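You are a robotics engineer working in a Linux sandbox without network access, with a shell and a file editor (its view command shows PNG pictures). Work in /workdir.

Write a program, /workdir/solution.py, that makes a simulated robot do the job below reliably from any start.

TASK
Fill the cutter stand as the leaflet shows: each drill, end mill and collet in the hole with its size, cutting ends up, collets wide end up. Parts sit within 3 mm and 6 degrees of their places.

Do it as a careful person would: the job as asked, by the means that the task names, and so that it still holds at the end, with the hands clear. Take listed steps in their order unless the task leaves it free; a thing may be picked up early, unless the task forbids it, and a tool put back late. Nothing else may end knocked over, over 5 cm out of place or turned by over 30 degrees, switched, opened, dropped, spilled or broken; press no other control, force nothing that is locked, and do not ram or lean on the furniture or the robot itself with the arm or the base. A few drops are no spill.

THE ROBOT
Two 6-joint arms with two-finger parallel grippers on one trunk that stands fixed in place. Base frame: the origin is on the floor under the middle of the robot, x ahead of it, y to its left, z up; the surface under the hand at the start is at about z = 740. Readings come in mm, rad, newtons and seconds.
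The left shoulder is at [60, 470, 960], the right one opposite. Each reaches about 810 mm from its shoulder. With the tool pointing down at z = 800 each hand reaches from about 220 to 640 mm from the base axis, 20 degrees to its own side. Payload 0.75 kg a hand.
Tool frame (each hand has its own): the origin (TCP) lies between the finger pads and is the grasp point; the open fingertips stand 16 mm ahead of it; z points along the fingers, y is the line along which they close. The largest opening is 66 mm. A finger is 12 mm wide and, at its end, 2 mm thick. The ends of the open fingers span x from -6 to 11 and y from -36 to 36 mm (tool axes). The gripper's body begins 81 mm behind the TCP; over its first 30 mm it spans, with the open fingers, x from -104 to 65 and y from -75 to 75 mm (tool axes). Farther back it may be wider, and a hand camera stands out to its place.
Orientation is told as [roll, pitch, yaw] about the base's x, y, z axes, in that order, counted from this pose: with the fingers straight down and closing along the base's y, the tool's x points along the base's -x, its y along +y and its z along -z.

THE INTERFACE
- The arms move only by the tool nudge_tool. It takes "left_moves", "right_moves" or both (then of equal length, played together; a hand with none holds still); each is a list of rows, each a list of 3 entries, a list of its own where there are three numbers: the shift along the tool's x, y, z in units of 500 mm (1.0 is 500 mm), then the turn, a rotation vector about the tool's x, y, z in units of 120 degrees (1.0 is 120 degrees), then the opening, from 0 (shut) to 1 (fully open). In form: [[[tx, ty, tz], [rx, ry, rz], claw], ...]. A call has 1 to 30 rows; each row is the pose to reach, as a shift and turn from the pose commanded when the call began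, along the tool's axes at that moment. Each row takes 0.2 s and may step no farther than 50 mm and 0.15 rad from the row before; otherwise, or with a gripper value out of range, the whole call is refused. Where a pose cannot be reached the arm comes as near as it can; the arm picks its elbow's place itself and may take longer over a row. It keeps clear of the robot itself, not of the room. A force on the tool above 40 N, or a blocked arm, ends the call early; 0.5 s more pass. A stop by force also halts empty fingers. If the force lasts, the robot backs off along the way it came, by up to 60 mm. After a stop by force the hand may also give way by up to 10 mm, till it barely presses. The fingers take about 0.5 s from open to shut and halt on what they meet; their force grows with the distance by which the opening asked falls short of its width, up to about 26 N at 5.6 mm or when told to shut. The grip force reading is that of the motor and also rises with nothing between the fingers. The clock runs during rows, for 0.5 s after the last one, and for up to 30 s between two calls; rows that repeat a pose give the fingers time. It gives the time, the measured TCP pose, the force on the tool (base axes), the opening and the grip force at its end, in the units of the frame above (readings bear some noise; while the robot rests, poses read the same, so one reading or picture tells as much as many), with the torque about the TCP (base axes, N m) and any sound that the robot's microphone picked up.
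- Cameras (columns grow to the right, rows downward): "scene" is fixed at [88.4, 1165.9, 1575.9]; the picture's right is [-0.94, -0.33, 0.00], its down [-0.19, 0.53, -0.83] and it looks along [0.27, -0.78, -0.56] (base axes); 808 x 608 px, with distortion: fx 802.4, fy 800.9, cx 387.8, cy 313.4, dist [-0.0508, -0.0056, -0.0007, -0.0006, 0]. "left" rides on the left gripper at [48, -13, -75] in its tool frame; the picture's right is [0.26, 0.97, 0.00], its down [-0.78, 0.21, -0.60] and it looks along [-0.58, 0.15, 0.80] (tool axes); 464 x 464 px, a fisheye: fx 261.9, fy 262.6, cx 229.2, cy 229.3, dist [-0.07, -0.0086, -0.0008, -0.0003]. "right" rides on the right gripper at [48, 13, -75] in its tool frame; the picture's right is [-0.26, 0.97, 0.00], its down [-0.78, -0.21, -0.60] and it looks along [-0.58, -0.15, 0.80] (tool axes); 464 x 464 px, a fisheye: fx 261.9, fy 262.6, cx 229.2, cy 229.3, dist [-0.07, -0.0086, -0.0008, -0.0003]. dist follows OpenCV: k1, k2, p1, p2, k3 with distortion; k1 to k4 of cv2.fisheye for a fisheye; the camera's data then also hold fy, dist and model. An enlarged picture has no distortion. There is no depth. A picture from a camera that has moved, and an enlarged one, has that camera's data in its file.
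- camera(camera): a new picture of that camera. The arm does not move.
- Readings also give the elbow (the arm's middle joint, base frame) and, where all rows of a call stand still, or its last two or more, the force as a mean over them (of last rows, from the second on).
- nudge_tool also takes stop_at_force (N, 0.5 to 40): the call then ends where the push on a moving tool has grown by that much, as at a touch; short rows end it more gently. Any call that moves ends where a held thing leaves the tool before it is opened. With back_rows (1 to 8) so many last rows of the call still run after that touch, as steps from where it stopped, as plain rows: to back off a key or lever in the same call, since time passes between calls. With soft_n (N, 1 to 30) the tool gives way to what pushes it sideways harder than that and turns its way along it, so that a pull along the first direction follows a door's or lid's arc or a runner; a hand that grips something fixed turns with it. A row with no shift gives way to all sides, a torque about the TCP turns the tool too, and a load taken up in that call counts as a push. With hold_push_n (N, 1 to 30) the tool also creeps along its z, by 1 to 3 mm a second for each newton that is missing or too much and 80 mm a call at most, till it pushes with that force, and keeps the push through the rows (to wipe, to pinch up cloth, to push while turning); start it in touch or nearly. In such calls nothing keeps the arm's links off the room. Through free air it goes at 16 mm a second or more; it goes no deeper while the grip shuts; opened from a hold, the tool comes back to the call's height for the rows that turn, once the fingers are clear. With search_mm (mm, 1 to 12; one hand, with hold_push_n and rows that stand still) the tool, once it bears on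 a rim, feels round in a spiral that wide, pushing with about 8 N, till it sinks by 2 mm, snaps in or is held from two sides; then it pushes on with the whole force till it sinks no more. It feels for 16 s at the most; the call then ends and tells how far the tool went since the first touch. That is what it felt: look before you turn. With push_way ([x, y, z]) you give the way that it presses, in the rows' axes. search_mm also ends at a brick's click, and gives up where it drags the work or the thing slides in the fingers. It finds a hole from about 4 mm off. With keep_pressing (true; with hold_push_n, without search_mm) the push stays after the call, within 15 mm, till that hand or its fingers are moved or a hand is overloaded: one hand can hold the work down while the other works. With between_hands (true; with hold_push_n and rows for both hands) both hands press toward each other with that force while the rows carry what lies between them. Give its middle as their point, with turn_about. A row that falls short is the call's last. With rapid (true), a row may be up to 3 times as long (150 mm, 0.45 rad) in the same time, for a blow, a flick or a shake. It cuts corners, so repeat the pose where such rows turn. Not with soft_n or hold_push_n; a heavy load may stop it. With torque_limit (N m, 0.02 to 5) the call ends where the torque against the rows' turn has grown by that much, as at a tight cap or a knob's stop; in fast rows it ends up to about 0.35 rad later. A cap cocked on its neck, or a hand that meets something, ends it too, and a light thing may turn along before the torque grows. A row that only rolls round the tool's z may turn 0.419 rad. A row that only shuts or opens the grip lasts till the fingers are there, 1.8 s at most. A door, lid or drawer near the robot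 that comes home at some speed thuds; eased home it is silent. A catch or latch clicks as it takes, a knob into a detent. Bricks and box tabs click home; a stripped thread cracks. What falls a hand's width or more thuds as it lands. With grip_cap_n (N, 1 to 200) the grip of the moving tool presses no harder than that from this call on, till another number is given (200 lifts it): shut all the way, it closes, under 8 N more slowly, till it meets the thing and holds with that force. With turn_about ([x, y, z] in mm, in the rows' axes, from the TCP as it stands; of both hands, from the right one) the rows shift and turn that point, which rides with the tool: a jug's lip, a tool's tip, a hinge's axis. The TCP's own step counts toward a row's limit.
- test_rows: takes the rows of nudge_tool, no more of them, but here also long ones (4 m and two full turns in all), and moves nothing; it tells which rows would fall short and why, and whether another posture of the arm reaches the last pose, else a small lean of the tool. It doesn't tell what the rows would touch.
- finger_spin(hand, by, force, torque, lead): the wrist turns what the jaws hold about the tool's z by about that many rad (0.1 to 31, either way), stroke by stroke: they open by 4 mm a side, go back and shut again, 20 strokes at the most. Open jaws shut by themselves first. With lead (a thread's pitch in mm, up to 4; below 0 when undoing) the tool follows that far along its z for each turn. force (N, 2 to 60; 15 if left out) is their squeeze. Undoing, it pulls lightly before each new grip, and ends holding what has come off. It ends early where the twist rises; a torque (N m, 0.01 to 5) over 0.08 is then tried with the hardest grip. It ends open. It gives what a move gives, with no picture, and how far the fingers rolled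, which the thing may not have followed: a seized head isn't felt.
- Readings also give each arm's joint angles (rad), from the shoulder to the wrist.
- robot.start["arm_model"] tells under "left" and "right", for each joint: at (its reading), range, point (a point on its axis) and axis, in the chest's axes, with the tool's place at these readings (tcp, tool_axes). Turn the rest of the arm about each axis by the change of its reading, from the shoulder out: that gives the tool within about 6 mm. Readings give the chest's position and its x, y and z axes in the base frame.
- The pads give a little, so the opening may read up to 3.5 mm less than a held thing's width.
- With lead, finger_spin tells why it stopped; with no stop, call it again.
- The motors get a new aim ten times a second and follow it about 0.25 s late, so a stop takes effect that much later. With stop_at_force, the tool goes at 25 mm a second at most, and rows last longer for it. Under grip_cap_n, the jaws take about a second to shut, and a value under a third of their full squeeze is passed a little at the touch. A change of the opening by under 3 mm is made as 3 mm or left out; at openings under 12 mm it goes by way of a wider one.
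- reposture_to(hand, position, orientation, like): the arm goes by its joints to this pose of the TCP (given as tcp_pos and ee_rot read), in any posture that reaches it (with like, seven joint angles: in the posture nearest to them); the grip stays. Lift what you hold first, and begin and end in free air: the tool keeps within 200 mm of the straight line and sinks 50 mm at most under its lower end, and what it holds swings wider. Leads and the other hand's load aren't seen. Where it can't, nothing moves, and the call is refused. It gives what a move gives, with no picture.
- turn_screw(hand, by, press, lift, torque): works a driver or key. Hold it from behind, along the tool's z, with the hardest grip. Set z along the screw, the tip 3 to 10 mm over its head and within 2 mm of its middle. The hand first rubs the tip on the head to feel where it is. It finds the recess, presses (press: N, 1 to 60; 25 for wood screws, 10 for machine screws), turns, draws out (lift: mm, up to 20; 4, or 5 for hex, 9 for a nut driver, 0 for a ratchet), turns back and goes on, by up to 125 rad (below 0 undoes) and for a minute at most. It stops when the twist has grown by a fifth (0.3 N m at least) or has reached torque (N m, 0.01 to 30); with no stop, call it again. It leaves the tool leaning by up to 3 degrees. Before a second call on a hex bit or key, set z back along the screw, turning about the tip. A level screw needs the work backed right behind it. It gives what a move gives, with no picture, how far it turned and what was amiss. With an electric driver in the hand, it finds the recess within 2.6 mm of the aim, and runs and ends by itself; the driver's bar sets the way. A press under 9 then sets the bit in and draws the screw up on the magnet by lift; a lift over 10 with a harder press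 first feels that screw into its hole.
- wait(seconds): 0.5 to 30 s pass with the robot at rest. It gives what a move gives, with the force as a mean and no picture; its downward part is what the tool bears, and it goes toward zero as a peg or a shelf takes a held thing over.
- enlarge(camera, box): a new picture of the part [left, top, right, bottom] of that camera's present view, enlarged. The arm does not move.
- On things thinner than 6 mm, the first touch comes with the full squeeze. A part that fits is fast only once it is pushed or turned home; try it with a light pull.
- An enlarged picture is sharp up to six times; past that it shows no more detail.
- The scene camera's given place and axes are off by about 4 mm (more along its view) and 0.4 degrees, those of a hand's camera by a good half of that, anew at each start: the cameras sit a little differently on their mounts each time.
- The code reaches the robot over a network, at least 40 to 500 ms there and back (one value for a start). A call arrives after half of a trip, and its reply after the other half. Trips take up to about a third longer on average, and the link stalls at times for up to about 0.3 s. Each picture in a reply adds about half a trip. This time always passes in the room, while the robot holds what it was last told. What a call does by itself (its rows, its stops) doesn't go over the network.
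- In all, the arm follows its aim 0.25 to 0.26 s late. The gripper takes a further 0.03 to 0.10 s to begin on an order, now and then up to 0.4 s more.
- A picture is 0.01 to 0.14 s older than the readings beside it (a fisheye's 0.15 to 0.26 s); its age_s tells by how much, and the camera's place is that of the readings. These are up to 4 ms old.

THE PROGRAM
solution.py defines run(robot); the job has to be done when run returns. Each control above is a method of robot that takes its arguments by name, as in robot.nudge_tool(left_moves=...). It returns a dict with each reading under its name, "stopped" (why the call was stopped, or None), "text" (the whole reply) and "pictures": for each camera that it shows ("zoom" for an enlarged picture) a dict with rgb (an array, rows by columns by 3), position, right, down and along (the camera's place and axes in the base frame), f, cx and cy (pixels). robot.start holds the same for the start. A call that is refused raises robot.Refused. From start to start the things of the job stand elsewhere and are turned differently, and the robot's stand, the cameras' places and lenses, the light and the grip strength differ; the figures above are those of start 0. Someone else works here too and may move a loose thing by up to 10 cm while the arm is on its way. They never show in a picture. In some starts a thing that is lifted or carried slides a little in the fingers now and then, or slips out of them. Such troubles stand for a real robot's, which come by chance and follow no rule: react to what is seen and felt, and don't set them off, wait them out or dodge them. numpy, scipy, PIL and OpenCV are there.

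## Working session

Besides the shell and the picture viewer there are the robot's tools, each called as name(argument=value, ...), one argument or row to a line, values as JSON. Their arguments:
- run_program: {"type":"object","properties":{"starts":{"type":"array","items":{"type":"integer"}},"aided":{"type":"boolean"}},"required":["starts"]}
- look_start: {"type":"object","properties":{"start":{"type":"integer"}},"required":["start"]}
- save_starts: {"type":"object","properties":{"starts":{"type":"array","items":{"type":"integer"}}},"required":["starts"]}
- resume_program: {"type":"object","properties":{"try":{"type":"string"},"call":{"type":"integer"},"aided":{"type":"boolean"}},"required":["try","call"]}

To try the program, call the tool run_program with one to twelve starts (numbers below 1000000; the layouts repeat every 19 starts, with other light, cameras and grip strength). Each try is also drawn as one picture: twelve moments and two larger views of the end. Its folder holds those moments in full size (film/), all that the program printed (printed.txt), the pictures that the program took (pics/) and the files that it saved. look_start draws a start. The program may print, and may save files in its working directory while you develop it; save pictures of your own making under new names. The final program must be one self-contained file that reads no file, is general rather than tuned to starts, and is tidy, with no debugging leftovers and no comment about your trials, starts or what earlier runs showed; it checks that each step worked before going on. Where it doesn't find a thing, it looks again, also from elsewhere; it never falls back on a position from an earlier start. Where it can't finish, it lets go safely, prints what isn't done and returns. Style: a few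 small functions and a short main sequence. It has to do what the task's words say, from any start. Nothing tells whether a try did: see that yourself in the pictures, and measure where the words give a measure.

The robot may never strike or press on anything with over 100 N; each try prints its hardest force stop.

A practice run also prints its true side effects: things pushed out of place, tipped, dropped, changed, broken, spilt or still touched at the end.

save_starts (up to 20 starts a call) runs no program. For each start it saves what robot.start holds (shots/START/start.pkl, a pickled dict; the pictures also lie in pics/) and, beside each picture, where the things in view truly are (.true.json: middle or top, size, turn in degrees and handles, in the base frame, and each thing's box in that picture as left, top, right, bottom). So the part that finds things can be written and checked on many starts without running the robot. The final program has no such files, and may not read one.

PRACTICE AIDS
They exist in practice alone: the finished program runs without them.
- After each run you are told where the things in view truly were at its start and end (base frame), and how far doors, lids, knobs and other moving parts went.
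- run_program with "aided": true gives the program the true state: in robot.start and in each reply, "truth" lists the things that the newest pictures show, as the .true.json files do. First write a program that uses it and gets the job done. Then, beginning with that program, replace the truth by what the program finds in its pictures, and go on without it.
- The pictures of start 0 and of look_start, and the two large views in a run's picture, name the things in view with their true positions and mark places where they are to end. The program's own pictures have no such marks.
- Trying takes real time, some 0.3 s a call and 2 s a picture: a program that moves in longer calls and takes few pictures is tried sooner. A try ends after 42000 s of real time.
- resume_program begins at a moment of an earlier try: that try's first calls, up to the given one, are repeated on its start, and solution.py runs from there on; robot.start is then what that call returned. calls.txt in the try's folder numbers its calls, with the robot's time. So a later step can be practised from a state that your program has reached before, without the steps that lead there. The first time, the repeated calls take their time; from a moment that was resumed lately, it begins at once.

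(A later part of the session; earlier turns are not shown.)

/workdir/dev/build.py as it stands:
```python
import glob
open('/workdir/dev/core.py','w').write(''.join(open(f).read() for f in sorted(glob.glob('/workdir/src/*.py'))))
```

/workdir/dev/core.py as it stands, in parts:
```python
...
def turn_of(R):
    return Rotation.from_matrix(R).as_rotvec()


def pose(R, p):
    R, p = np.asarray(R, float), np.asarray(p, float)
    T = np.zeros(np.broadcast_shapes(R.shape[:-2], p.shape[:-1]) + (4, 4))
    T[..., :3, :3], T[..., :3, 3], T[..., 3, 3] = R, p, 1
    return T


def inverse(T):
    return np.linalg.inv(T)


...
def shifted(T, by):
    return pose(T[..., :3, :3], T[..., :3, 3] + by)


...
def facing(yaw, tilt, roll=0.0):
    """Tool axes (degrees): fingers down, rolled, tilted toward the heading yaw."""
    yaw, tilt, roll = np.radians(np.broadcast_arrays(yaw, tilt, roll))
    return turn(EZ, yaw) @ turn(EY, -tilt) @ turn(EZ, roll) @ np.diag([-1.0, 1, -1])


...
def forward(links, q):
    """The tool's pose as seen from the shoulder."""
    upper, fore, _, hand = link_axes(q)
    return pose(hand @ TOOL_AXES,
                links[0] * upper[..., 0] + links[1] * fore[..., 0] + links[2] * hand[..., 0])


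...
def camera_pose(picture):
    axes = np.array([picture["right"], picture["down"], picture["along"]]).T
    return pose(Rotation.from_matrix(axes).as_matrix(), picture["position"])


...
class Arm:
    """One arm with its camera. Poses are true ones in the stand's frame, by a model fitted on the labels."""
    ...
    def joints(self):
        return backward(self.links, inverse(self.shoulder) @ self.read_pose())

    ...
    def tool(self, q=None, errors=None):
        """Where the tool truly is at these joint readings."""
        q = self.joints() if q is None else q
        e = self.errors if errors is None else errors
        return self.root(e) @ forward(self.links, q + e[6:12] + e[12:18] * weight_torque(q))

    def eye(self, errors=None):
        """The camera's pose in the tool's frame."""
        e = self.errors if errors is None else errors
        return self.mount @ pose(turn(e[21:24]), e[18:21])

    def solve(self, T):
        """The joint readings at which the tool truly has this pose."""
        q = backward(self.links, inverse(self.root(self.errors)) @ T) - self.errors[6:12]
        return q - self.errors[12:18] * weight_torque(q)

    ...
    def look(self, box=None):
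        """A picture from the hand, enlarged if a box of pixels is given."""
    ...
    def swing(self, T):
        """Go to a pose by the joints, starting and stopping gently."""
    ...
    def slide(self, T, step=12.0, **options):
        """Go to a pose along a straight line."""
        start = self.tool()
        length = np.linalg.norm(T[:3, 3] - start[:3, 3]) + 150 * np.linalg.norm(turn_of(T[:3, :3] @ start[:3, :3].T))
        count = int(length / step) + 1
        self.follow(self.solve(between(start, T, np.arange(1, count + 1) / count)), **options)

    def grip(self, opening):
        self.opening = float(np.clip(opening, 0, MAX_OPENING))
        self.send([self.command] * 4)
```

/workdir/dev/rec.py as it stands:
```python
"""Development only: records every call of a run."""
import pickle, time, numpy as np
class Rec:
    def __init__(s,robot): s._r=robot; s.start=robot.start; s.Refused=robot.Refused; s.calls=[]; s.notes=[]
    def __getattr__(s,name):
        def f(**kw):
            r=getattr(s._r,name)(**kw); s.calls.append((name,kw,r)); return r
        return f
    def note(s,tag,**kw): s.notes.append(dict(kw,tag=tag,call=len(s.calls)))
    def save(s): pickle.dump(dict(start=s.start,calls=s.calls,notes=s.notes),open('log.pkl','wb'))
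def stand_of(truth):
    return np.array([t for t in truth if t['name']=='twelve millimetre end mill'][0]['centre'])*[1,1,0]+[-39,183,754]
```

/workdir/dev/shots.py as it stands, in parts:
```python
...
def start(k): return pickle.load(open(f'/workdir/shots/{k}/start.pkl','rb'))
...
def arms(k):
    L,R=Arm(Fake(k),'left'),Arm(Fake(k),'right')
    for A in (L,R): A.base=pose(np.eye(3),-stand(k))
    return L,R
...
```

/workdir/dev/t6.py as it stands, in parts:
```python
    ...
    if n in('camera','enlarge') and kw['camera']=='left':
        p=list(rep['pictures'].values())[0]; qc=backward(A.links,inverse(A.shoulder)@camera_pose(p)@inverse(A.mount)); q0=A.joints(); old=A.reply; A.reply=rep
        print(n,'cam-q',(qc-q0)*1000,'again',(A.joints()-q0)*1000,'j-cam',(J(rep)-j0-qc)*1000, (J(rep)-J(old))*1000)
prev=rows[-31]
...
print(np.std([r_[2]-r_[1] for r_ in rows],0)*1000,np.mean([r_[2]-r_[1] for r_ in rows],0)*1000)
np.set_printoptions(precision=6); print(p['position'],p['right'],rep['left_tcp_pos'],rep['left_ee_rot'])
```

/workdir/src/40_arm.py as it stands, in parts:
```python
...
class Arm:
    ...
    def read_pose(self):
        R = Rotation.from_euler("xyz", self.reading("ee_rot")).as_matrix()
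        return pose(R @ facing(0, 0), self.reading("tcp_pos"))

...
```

```bash
cd /workdir/dev; sed -i "s/; old=A.reply; A.reply=rep//; s/,'again',(A.joints()-q0)\*1000,'j-cam',(J(rep)-j0-qc)\*1000, (J(rep)-J(old))\*1000)/,'j-cam',(J(A.reply)-j0-qc)*1000)/; s/,rep\['left_tcp_pos'\],rep\['left_ee_rot'\]//" t6.py; python3 t6.py
```

```text
[   0.3 1375.5  195.3   -0.     0.4    0.2]
camera cam-q [ 0.1  0.6 -0.8  0.1 -1.2  0.3] j-cam [-1.3 -2.9  3.1 -1.7 -0.   0.9]
camera cam-q [-6.2  1.5 -1.9  0.1 -6.4 -4.7] j-cam [ 5.2 -3.3  3.  -0.   3.4  5. ]
camera cam-q [ 0.9  1.3 -1.2  0.8 -1.   0.3] j-cam [-1.7 -3.4  3.6 -0.5 -0.7  0.4]
camera cam-q [-1.3  2.5 -1.9  3.  -2.8 -4.3] j-cam [ 1.  -2.7  3.9 -2.1  1.5  2.8]
camera cam-q [ 0.6  0.1 -1.5 -1.   1.9  1.5] j-cam [-1.2 -1.5  0.6  0.4 -0.7  0.5]
camera cam-q [-2.9 -1.7  3.9 -2.  -3.1 -1.1] j-cam [ 2.7  1.9 -2.8  1.3  2.1  0.9]
camera cam-q [-1.6  4.9 -8.1  1.1  1.6 -0.9] j-cam [ 1.3 -5.3  8.7 -0.1 -2.4  0.9]
camera cam-q [  1.2   4.3 -10.    0.6   3.9   3.9] j-cam [-1.5 -3.1  5.8 -1.9 -2.9 -2. ]
camera cam-q [-0.3  0.   1.2  1.  -2.3 -0.2] j-cam [ 0.5 -1.5  0.9 -0.6  2.   1.3]
enlarge cam-q [-0.5 -0.2  1.6  1.  -2.4 -0.3] j-cam [ 0.7 -1.2  0.5 -0.6  2.1  1.5]
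camera cam-q [-0.1 -0.4  0.9 -0.3 -0.3  1.3] j-cam [ 0.6  0.8 -0.3  0.   1.3  0.6]
enlarge cam-q [-0.1 -0.4  0.8 -0.3 -0.2  1.3] j-cam [ 0.5  0.7 -0.2  0.1  1.3  0.6]
camera cam-q [-1.1  2.2 -2.   3.3  1.9 -4.7] j-cam [-0.5 -1.7  3.5 -0.4 -1.1  1.8]
enlarge cam-q [-1.2  2.2 -2.   3.2  2.  -4.6] j-cam [-0.5 -1.7  3.5 -0.3 -1.2  1.7]
camera cam-q [-0.4  0.8 -3.7 -3.9  3.1  3.5] j-cam [-1.  -0.8  2.9  0.5 -1.8 -1. ]
enlarge cam-q [-0.4  0.8 -3.6 -3.6  3.1  3.2] j-cam [-1.  -0.8  2.8  0.2 -1.7 -0.7]
camera cam-q [-0.3  1.4 -1.  -0.1  0.5  0.3] j-cam [-1.  -2.6  0.4 -1.1  0.9  0.9]
enlarge cam-q [-0.3  1.3 -1.2 -0.1  0.8  0.2] j-cam [-1.  -2.4  0.6 -1.1  0.6  0.9]
6 dc [ -4.3 -69.3 -60.5 -91.   51.3 132. ] dj [ -4. -42. -47. -94.  46. 128.] lag [ 6.9 28.  -1.1 -8.7  3.2 14.3] j-q [-0.2 -0.  -0.  -2.   0.4  2.9]
4 dc [ -0.2  34.6  17.4  20.3 -12.6 -37. ] dj [ -1.   7.   2.  17.  -9. -28.] lag [  6.    0.4 -16.5 -12.    6.8  23.3] j-q [-1.2 -0.4  0.1  0.   2.3  0.7]
3 dc [-0.2  0.5  1.3  3.6  3.8 -2.9] dj [ 0.  0.  2.  5. -2. -7.] lag [  6.2  -0.  -15.8 -10.6   1.   19.2] j-q [-0.9 -0.1 -2.1 -1.3  1.3  1.6]
3 dc [ -0.    0.5 -13.7   0.4   1.9  10. ] dj [0. 2. 0. 6. 0. 2.] lag [ 6.2  1.5 -2.2 -5.1 -0.9 11.2] j-q [-0.5 -0.2  1.6  0.9 -1.6  1.4]
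4 dc [  0.    4.4  14.4   4.3  -7.2 -16.7] dj [  0.   7.   1.   1.   0. -11.] lag [  6.2   4.1 -15.6  -8.4   6.3  16.9] j-q [ 0.3 -0.1  0.1 -2.8 -2.5  2.5]
3 dc [11.6 -0.   1.3  2.8 -3.5 -3.1] dj [ 0.  0.  2.  7. -3. -3.] lag [ -5.4   4.1 -14.9  -4.1   6.8  17. ] j-q [-0.5  0.4 -0.1 -0.9  1.3  0.8]
4 dc [ 0.2  6.8  1.   4.  -2.2 -7.2] dj [  0.   3.   5.  11.  -5. -16.] lag [ -5.6   0.3 -10.9   2.9   4.    8.2] j-q [-0.6  0.1  0.4 -2.3 -0.1  1.1]
4 dc [ -0.    5.6 -11.2   5.   -1.9  -0.3] dj [ 0.  7. -7. -2.  7.  2.] lag [-5.6  1.6 -6.8 -4.2 12.9 10.5] j-q [-0.8  0.1 -1.7 -1.5  0.8  2.4]
6 dc [  0.   16.7  13.3  13.9 -11.4 -27.9] dj [  0.  12.  11.  23. -18. -37.] lag [-5.6 -3.1 -9.1  4.9  6.4  1.4] j-q [-0.6 -2.3  2.  -0.8 -1.4  0.8]
6 dc [  0.   18.3  -8.7  14.1  -8.4 -18.4] dj [  1.  26. -12.   0.   0.  -2.] lag [ -4.6   4.7 -12.4  -9.2  14.8  17.8] j-q [-0.  -0.9  0.6 -1.1  0.2  0.2]
13 dc [ 171.4 -511.3  795.1  437.3 -222.2 -427.5] dj [ 170. -499.  797.  440. -232. -441.] lag [ -6.   17.  -10.5  -6.5   4.9   4.3] j-q [-0.4 -0.4 -0.1 -2.2 -0.4  3. ]
6 dc [  0.7  51.1   1.7  45.1  12.8 -41. ] dj [  0.  26.   5.  41.   9. -37.] lag [ -6.7  -8.1  -7.1 -10.6   1.1   8.3] j-q [-1.  -0.9  0.4 -1.1  0.5  1.2]
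3 dc [-0.   2.6 -5.1  2.9 -9.5 -2.6] dj [ 2.  4.  0. 13. -5. -7.] lag [-4.7 -6.6 -2.  -0.5  5.6  3.9] j-q [ 1.  -1.4 -0.6 -3.   0.6  4.3]
3 dc [  0.  -23.9  -2.6  -1.7   6.9   4.2] dj [ 1. -2.  0. -2. -6.  5.] lag [-3.7 15.2  0.5 -0.8 -7.4  4.7] j-q [-0.  -0.9 -0.5 -4.9 -3.   7.4]
3 dc [-11.9  30.   -0.7   9.9   2.2 -16.7] dj [-1.  5.  0. -2.  7. -5.] lag [  7.2  -9.7   1.2 -12.7  -2.6  16.4] j-q [ 1.2 -2.4  2.3  1.8 -2.9 -0.2]
3 dc [ 12.    5.1   7.9  13.8  -7.9 -16. ] dj [  0.   6.   0.  18.  -3. -17.] lag [-4.8 -8.8 -6.7 -8.5  2.3 15.4] j-q [-0.2 -0.7 -0.1 -3.  -0.9  3.1]
4 dc [-11.8   7.3  -6.5  11.9   7.2 -16.2] dj [ 0.  7.  0. -2.  2.  0.] lag [  7.   -9.1  -0.2 -22.4  -2.9  31.6] j-q [-0.4  0.1  0.4  0.2  1.   0.8]
4 dc [ -0.6   7.5   7.1  18.3   1.5 -22.2] dj [ -4.   7.   0.  26.   3. -34.] lag [  3.5  -9.6  -7.3 -14.7  -1.3  19.8] j-q [-0.8 -0.5 -0.   0.  -1.5  1.2]
5 dc [ 12.   23.3   1.7  42.1  -5.  -48.4] dj [  2.  22.   4.  58.  -2. -61.] lag [ -6.5 -11.   -5.1   1.2   1.6   7.2] j-q [-0.8 -1.7 -1.  -7.5 -1.7  7.5]
6 dc [  0.2  23.7  -6.1  31.9   8.6 -40. ] dj [  2.  25.   0.  38.   2. -45.] lag [-4.6 -9.7  1.1  7.3 -5.   2.1] j-q [-0.1 -1.1  0.6 -1.1 -0.3  1.7]
6 dc [  28.8 -156.5   66.7 -103.   -32.3  147.2] dj [  27. -133.   58. -117.  -26.  148.] lag [-6.5 13.8 -7.6 -6.7  1.2  3. ] j-q [-0.4 -1.7  1.7 -2.9 -0.8  3.8]
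6 dc [  0.5  47.8   6.1  50.    8.6 -63. ] dj [  2.  26.   5.  47.   5. -54.] lag [-5.  -8.  -8.7 -9.6 -2.4 12. ] j-q [ 0.7 -0.5  1.9 -2.  -2.3  1. ]
3 dc [ -0.  -24.7   1.3   3.4  -6.2  -1.8] dj [ 0. -2.  2.  9. -2. -5.] lag [-5.  14.7 -8.  -4.1  1.8  8.7] j-q [ 0.2 -1.6  1.2  0.3 -1.1  0.8]
3 dc [-11.1  -0.2   0.1   0.   -0.   10.1] dj [0. 0. 0. 2. 0. 0.] lag [ 6.1 14.8 -8.1 -2.1  1.8 -1.3] j-q [ 0.2 -1.3  1.   0.7 -0.  -0.1]
3 dc [ -0.2  31.1   1.   13.8   5.4 -25.5] dj [-2.  7.  1. -2.  0. -2.] lag [  4.3  -9.2  -8.1 -17.9  -3.6  22.1] j-q [-2.  -0.8 -0.1 -1.  -0.5  1.1]
3 dc [ -0.2   4.8  -7.4  14.3   1.3 -15.9] dj [  0.   2.   0.  21.   0. -21.] lag [  4.6 -12.   -0.7 -11.2  -4.8  17. ] j-q [-1.3 -1.5 -0.  -0.  -1.2 -0.1]
4 dc [ -0.    7.9   8.4  14.3   1.5 -16.9] dj [  0.  12.   4.  30.   7. -38.] lag [ 4.6 -7.9 -5.2  4.6  0.7 -4.1] j-q [-0.4 -0.7  1.5  1.8 -2.4  0.6]
3 dc [11.6  6.3 -7.1  8.9 -4.9  0.8] dj [ 2.  6.  0.  5. -7.  7.] lag [-5.  -8.2  2.   0.7 -1.4  2.1] j-q [-1.4 -0.9  0.1 -6.2 -0.6  4.9]
5 dc [-11.7  23.4   0.4  39.7   7.9 -59.8] dj [ -3.  22.   0.  31.  11. -46.] lag [ 3.7 -9.5  1.6 -8.   1.7 15.9] j-q [ 0.1 -1.4  2.1  0.6 -1.6  0.8]
5 dc [ 11.   24.4   9.1  45.1   3.3 -52. ] dj [  1.  25.   0.  44.   0. -50.] lag [-6.3 -8.9 -7.5 -9.1 -1.6 18. ] j-q [-0.5 -0.6  0.4  1.1 -1.7  0.4]
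[0.7 0.8 1.3 2.  1.3 1.9] [-0.4 -0.7  0.4 -1.  -0.6  1.5]
[ 331.5  414.  1026.7] [-0.1996  0.9793  0.0336]
```

```bash
cd /workdir; cat > solution.py <<'E'
import sys; sys.path.insert(0,'/workdir/dev')
from core import *
from rec import *
np.set_printoptions(precision=2,suppress=True,linewidth=170)
def run(robot):
    robot=Rec(robot); out=open('out.txt','w')
    try: main(robot,lambda *a:print(*a,file=out,flush=True))
    finally: robot.save()
def main(robot,say):
    S=stand_of(robot.start['truth']); L,R=Arm(robot,'left'),Arm(robot,'right')
    for A in(L,R):
        A.base=pose(np.eye(3),-S); A.park=A.base@pose(facing(0,0),[330,470*A.sign,1050]); A.swing(A.park)
    def J(rep): return np.array(rep['left_joint angles'])[[0,1,3,4,5,6]]*[-1,1,1,-1,1,-1]-[0,1.3755,.1953,0,0,0]
    rng=np.random.default_rng(0)
    for i in range(5):
        T=pose(facing(-15,58),[20,rng.uniform(-100,100),180])
        for kind in 'swing','slide':
            if kind=='swing': L.swing(shifted(T,[0,0,15]))
            else: L.slide(T,step=4)
            q0=L.joints(); say(kind,'j',(J(L.reply)-q0)*1000)
            for w in (.5,1,3):
                L.reply=robot.wait(seconds=w); say('   ',w,(L.joints()-q0)*1000,'j',(J(L.reply)-q0)*1000)
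            v=L.look(); say('    cam',(v.q-q0)*1000)
    # closeness of hands
    M=np.array([-150,-S[1],230.])
    R.grip(10); L.grip(20)
    for gap in (60,40,30,20,14,10,6,2):
        TR=pose(facing(75,70),M-[0,16,0]); TL=pose(facing(-75,70),M+[0,16+gap,0])
        if gap==60: R.swing(shifted(TR,[0,-40,0])); L.swing(TL); R.slide(TR)
        st=inverse(forward(L.links,L.command))@forward(L.links,L.solve(TL))
        say(gap,robot.test_rows(left_moves=[[(st[:3,3]/500).tolist(),(np.degrees(turn_of(st[:3,:3]))/120).tolist(),.3]])['text'][:400])
        if gap>=30:
            L.slide(TL); say((L.tool()-TL)[:3,3],L.reply['text'][:200]); robot.camera(camera='scene')
E
python3 dev/build.py
```

```text
(no output)
```

run_program(
  starts=[9],
  aided=true,
)

```text
start 9: the program ran to its end; ended at 131 s after 73 calls; force stops 0; side effects: none; picture: runs/007_start9/film.png
truly, at the start (base frame, mm): six millimetre collet middle [280.0, -310.0, 771.0], turned -90.0 degrees; eight millimetre collet middle [345.0, -245.0, 771.0], turned -90.0 degrees; ten millimetre collet middle [280.0, -180.0, 771.0], turned -90.0 degrees; twelve millimetre collet middle [539.0, -259.0, 771.0], turned -30.0 degrees; fourteen millimetre collet middle [325.0, -138.0, 771.0], turned -109.0 degrees; sixteen millimetre collet middle [267.0, -120.0, 771.0], turned 152.0 degrees; six millimetre end mill middle [448.0, -193.0, 770.0], turned -90.0 degrees; eight millimetre end mill middle [448.0, -353.0, 772.0], turned -90.0 degrees; ten millimetre end mill middle [448.0, -273.0, 773.0], turned -90.0 degrees; twelve millimetre end mill middle [448.0, -153.0, 774.0], turned -90.0 degrees; fourteen millimetre end mill middle [448.0, -313.0, 776.0], turned -90.0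 degrees; sixteen millimetre end mill middle [448.0, -233.0, 777.0], turned -90.0 degrees; six millimetre jobber drill middle [364.0, 383.0, 770.0], turned -90.0 degrees; seven millimetre jobber drill middle [369.0, 243.0, 771.0], turned -90.0 degrees; eight millimetre jobber drill middle [372.0, 313.0, 772.0], turned -90.0 degrees; nine millimetre jobber drill middle [374.0, 418.0, 772.0], turned -90.0 degrees
truly, at the end (base frame, mm): six millimetre collet middle [280.0, -310.0, 771.0], turned -90.0 degrees; eight millimetre collet middle [345.0, -245.0, 771.0], turned -90.0 degrees; ten millimetre collet middle [280.0, -180.0, 771.0], turned -90.0 degrees; twelve millimetre collet middle [539.0, -259.0, 771.0], turned -30.0 degrees; fourteen millimetre collet middle [325.0, -138.0, 771.0], turned -109.0 degrees; sixteen millimetre collet middle [267.0, -120.0, 771.0], turned 152.0 degrees; six millimetre end mill middle [448.0, -193.0, 770.0], turned -90.0 degrees; eight millimetre end mill middle [448.0, -353.0, 772.0], turned -90.0 degrees; ten millimetre end mill middle [448.0, -273.0, 773.0], turned -90.0 degrees; twelve millimetre end mill middle [448.0, -153.0, 774.0], turned -90.0 degrees; fourteen millimetre end mill middle [448.0, -313.0, 776.0], turned -90.0 degrees; sixteen millimetre end mill middle [448.0, -233.0, 777.0], turned -90.0 degrees; six millimetre jobber drill middle [364.0, 383.0, 770.0], turned -90.0 degrees; seven millimetre jobber drill middle [369.0, 243.0, 771.0], turned -90.0 degrees; eight millimetre jobber drill middle [372.0, 313.0, 772.0], turned -90.0 degrees; nine millimetre jobber drill middle [374.0, 418.0, 772.0], turned -90.0 degrees
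```

```bash
cd /workdir; cat $(ls -d runs/* | tail -1)/out.txt | cut -c1-400
```

```text
swing j [-0.02 -0.38 -0.35 -1.86  1.46  2.78]
    0.5 [-0.01  0.15 -0.65 -0.24 -0.85  0.49] j [-0.02 -0.38 -0.35 -1.86  1.46  2.78]
    1 [-0.79  1.14 -2.7  -2.39  1.66  1.34] j [-0.02  0.62 -2.35 -1.86  1.46  2.78]
    3 [-0.91  1.42 -3.18 -1.93 -0.14  1.04] j [-2.02  0.62 -2.35 -1.86  1.46  2.78]
    cam [-0.31  2.64 -7.35 -3.8   1.57  4.22]
slide j [ 0.17  0.02  0.26 -0.85 -1.89  1.41]
    0.5 [ 0.8  -0.56  2.18  3.2  -2.52 -2.03] j [ 0.17  0.02  2.26 -0.85 -1.89  1.41]
    1 [ 0.44  0.68  1.79  2.09 -1.71 -1.88] j [ 0.17  0.02  2.26 -0.85 -1.89  1.41]
    3 [ 1.09  1.37  2.06 -0.12 -1.89  0.13] j [ 0.17  0.02  4.26 -0.85 -1.89  1.41]
    cam [ 1.4   1.82  0.03 -0.6  -0.08  1.58]
swing j [ 0.83 -1.41  2.43  1.28 -2.05  0.58]
    0.5 [-0.17  0.58 -1.03 -0.43  0.32  0.51] j [ 0.83 -1.41  2.43  1.28 -2.05  0.58]
    1 [-0.01 -0.11 -0.18 -0.12 -1.88  0.27] j [ 0.83 -1.41  2.43  1.28 -2.05  0.58]
    3 [-0.71  0.67  0.39  3.92 -1.7  -3.87] j [-1.17  0.59  0.43  1.28 -2.05  0.58]
    cam [-0.34  2.55 -5.24  0.53  0.11  1.52]
slide j [-0.45 -1.49  1.08 -1.43  0.44  1.35]
    0.5 [-0.68  0.75 -0.24  0.24  1.54 -0.33] j [-0.45  0.51  1.08 -1.43  0.44  1.35]
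    1 [-1.05  1.26  0.69  1.62  1.37 -2.46] j [-0.45  0.51  1.08  0.57 -1.56 -0.65]
    3 [-1.34  0.88  3.99  4.7  -0.74 -4.63] j [-0.45  0.51  3.08  0.57 -1.56 -0.65]
    cam [-0.35  1.92 -0.25  0.17  0.19  0.83]
swing j [ 1.05 -1.04 -0.31 -3.02 -1.19  3.11]
    0.5 [ 0.12 -0.11 -0.14 -0.3  -1.13 -0.1 ] j [-0.95 -1.04 -0.31 -3.02 -1.19  3.11]
    1 [-0.2   0.32 -1.29 -0.83 -0.54  0.57] j [-0.95  0.96 -1.31 -3.02 -1.19  3.11]
    3 [-0.9   1.05 -3.34 -1.9  -0.49  1.27] j [-0.95  0.96 -3.31 -3.02  0.81  3.11]
    cam [-0.65  2.54 -7.34 -3.36  1.76  4.27]
slide j [ 0.1  -0.8   1.74 -0.33 -0.86 -0.19]
    0.5 [ 0.07  0.19  1.06  1.02 -0.6  -1.48] j [ 0.1  -0.8   1.74 -0.33 -0.86 -0.19]
    1 [ 0.31 -0.03  2.89  2.31 -2.19 -2.26] j [ 0.1  -0.8   1.74 -0.33 -0.86 -0.19]
    3 [ 0.73  0.98  3.67 -3.09 -6.95 -2.24] j [ 0.1   1.2   3.74 -5.33 -5.86 -0.19]
    cam [ 1.19  2.94 -1.45 -5.88 -4.31  1.69]
swing j [ 0.28 -0.46 -1.42 -2.11 -0.2   3.52]
    0.5 [-0.07  0.05 -1.49 -1.12  0.44  0.58] j [ 0.28 -0.46 -1.42 -2.11 -0.2   3.52]
    1 [ 0.36 -1.33 -1.01 -2.18 -2.34  2.64] j [ 0.28 -0.46 -1.42 -2.11 -0.2   3.52]
    3 [-0.67 -1.35 -3.26 -1.32 -1.86  1.99] j [-0.72 -0.46 -2.42 -4.11 -0.2   3.52]
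    cam [ -0.02   1.76 -10.78  -3.92   1.93   6.58]
slide j [-0.81  1.06 -2.38 -3.63  2.6   3.89]
    0.5 [-0.8   1.44 -1.3   0.29  2.61 -0.71] j [-0.81  1.06 -2.38 -2.63  2.6   3.89]
    1 [-1.46  2.93 -3.19 -2.63  3.76  2.19] j [-0.81  2.06 -2.38 -2.63  2.6   3.89]
    3 [-1.71  2.75  0.67  0.23  1.77 -0.7 ] j [-0.81  2.06 -0.38 -2.63  2.6   3.89]
    cam [-1.29  6.06 -7.99 -3.99  5.12  5.67]
swing j [-0.97  0.53 -0.24 -2.51  1.03  1.74]
    0.5 [ 0.59 -0.13 -0.06  4.18 -1.68  0.8 ] j [ 1.03  0.53 -0.24  2.49 -1.97  3.74]
    1 [ 0.86 -0.78  0.57  4.27 -1.89  0.88] j [ 1.03 -1.47  0.76  2.49 -1.97  3.74]
    3 [ 1.42 -1.23  0.05  2.33 -0.61  2.24] j [ 1.03 -1.47  0.76  2.49 -1.97  1.74]
    cam [ 2.3  -0.65 -2.23  2.34 -1.23  3.83]
slide j [-0.35 -1.02  1.1   1.02 -0.5  -0.93]
    0.5 [ 0.68 -0.59  2.23  3.67 -2.25 -2.52] j [-0.35 -1.02  1.1   1.02 -0.5  -0.93]
    1 [  0.3    0.34   2.29  11.4   -0.86 -10.63] j [-0.35 -1.02  3.1   8.02 -0.5  -7.93]
    3 [  0.18   1.31   3.46  10.94  -1.36 -10.51] j [-0.35 -0.02  5.1   8.02 -0.5  -7.93]
    cam [ 0.49  1.85 -0.26  6.73  0.06 -5.05]
60 every row is in reach
[ 0.5  0.8 -1.3] t: 126.5
left_tcp_pos: [259.5, 76.8, 982.7]
left_ee_rot: [0.003, -1.223, -1.313]
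left_wrist_force: [-1.2, -2.0, 3.7]
left_mean force: [-1.18, -2.06, 3.55]
left_wrist_torque: [0.18, -0.1, 0.09]
left_fi
40 every row is in reach
[-0.7  0.2 -0.1] t: 128.5
left_tcp_pos: [258.3, 56.2, 983.9]
left_ee_rot: [-0.004, -1.217, -1.309]
left_wrist_force: [-2.6, 7.6, 1.3]
left_mean force: [-2.51, 7.49, 1.24]
left_wrist_torque: [-0.14, 0.02, -0.09]
left_f
30 every row is in reach
[ 0.1  0.5 -0.6] t: 130.3
left_tcp_pos: [259.1, 46.5, 983.4]
left_ee_rot: [-0.002, -1.215, -1.309]
left_wrist_force: [-1.9, 7.4, 1.7]
left_mean force: [-2.05, 7.11, 1.21]
left_wrist_torque: [-0.11, 0.04, -0.07]
left_f
20 every row is in reach
14 every row is in reach
10 every row is in reach
6 every row is in reach
2 every row is in reach
```

```bash
cd /workdir/dev; cat > t7.py <<'E'
from shots import *
np.set_printoptions(precision=2,suppress=True,linewidth=220)
M=[]
for k in range(19):
    L,R=arms(k); M.append([np.r_[A.mount[:3,3],turn_of(A.mount[:3,:3])*1000] for A in (L,R)])
M=np.array(M); print(M.mean(0),M.std(0),M[9]-M.mean(0),sep='\n')
Lg=pickle.load(open('../runs/007_start9/log.pkl','rb'))
class F: pass
r=F(); r.start=Lg['start']; A=Arm(r,'left')
for n,kw,rep in Lg['calls']:
    if n in('nudge_tool','wait'): A.reply=rep
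    if n=='camera' and kw['camera']=='left':
        m=inverse(A.read_pose())@camera_pose(rep['pictures']['left']); print(np.r_[m[:3,3],turn_of(m[:3,:3])*1000]-M.mean(0)[0], rep['t']-A.reply['t'] if 't' in rep else rep.keys())
E
python3 t7.py
```

```text
[[  47.65  -12.46  -75.51 -543.68 -418.68 1263.83]
 [  47.77   12.66  -75.1  -448.28 -582.3  1758.66]]
[[0.41 0.73 0.22 0.65 1.08 1.09]
 [0.43 0.28 0.14 1.06 1.44 1.25]]
[[ 0.4  -0.89 -0.34  0.22 -0.66 -0.76]
 [-0.52 -0.33 -0.14  0.89 -1.57 -0.13]]
[-0.6  -1.14  0.07 -1.79 -0.79 -1.08] dict_keys(['stopped', 'text', 'taken', 'truth', 'pictures'])
[-0.22 -0.9  -0.11 -1.93 -0.89 -0.71] dict_keys(['stopped', 'text', 'taken', 'truth', 'pictures'])
[-0.5  -1.35 -0.08 -0.38 -0.42 -0.28] dict_keys(['stopped', 'text', 'taken', 'truth', 'pictures'])
[-0.44 -1.   -0.04  0.09  0.76 -0.74] dict_keys(['stopped', 'text', 'taken', 'truth', 'pictures'])
[-0.14 -1.03 -0.14 -1.07 -0.14 -0.24] dict_keys(['stopped', 'text', 'taken', 'truth', 'pictures'])
[-0.24 -1.08 -0.02 -1.12  0.6  -0.55] dict_keys(['stopped', 'text', 'taken', 'truth', 'pictures'])
[-0.53 -1.16  0.17 -2.05  0.54 -0.61] dict_keys(['stopped', 'text', 'taken', 'truth', 'pictures'])
[-0.63 -1.47  0.02 -0.86  0.27 -0.62] dict_keys(['stopped', 'text', 'taken', 'truth', 'pictures'])
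[-0.31 -1.01  0.   -0.04 -1.87 -1.  ] dict_keys(['stopped', 'text', 'taken', 'truth', 'pictures'])
[-0.56 -1.13 -0.13 -1.26 -0.3  -0.5 ] dict_keys(['stopped', 'text', 'taken', 'truth', 'pictures'])
```

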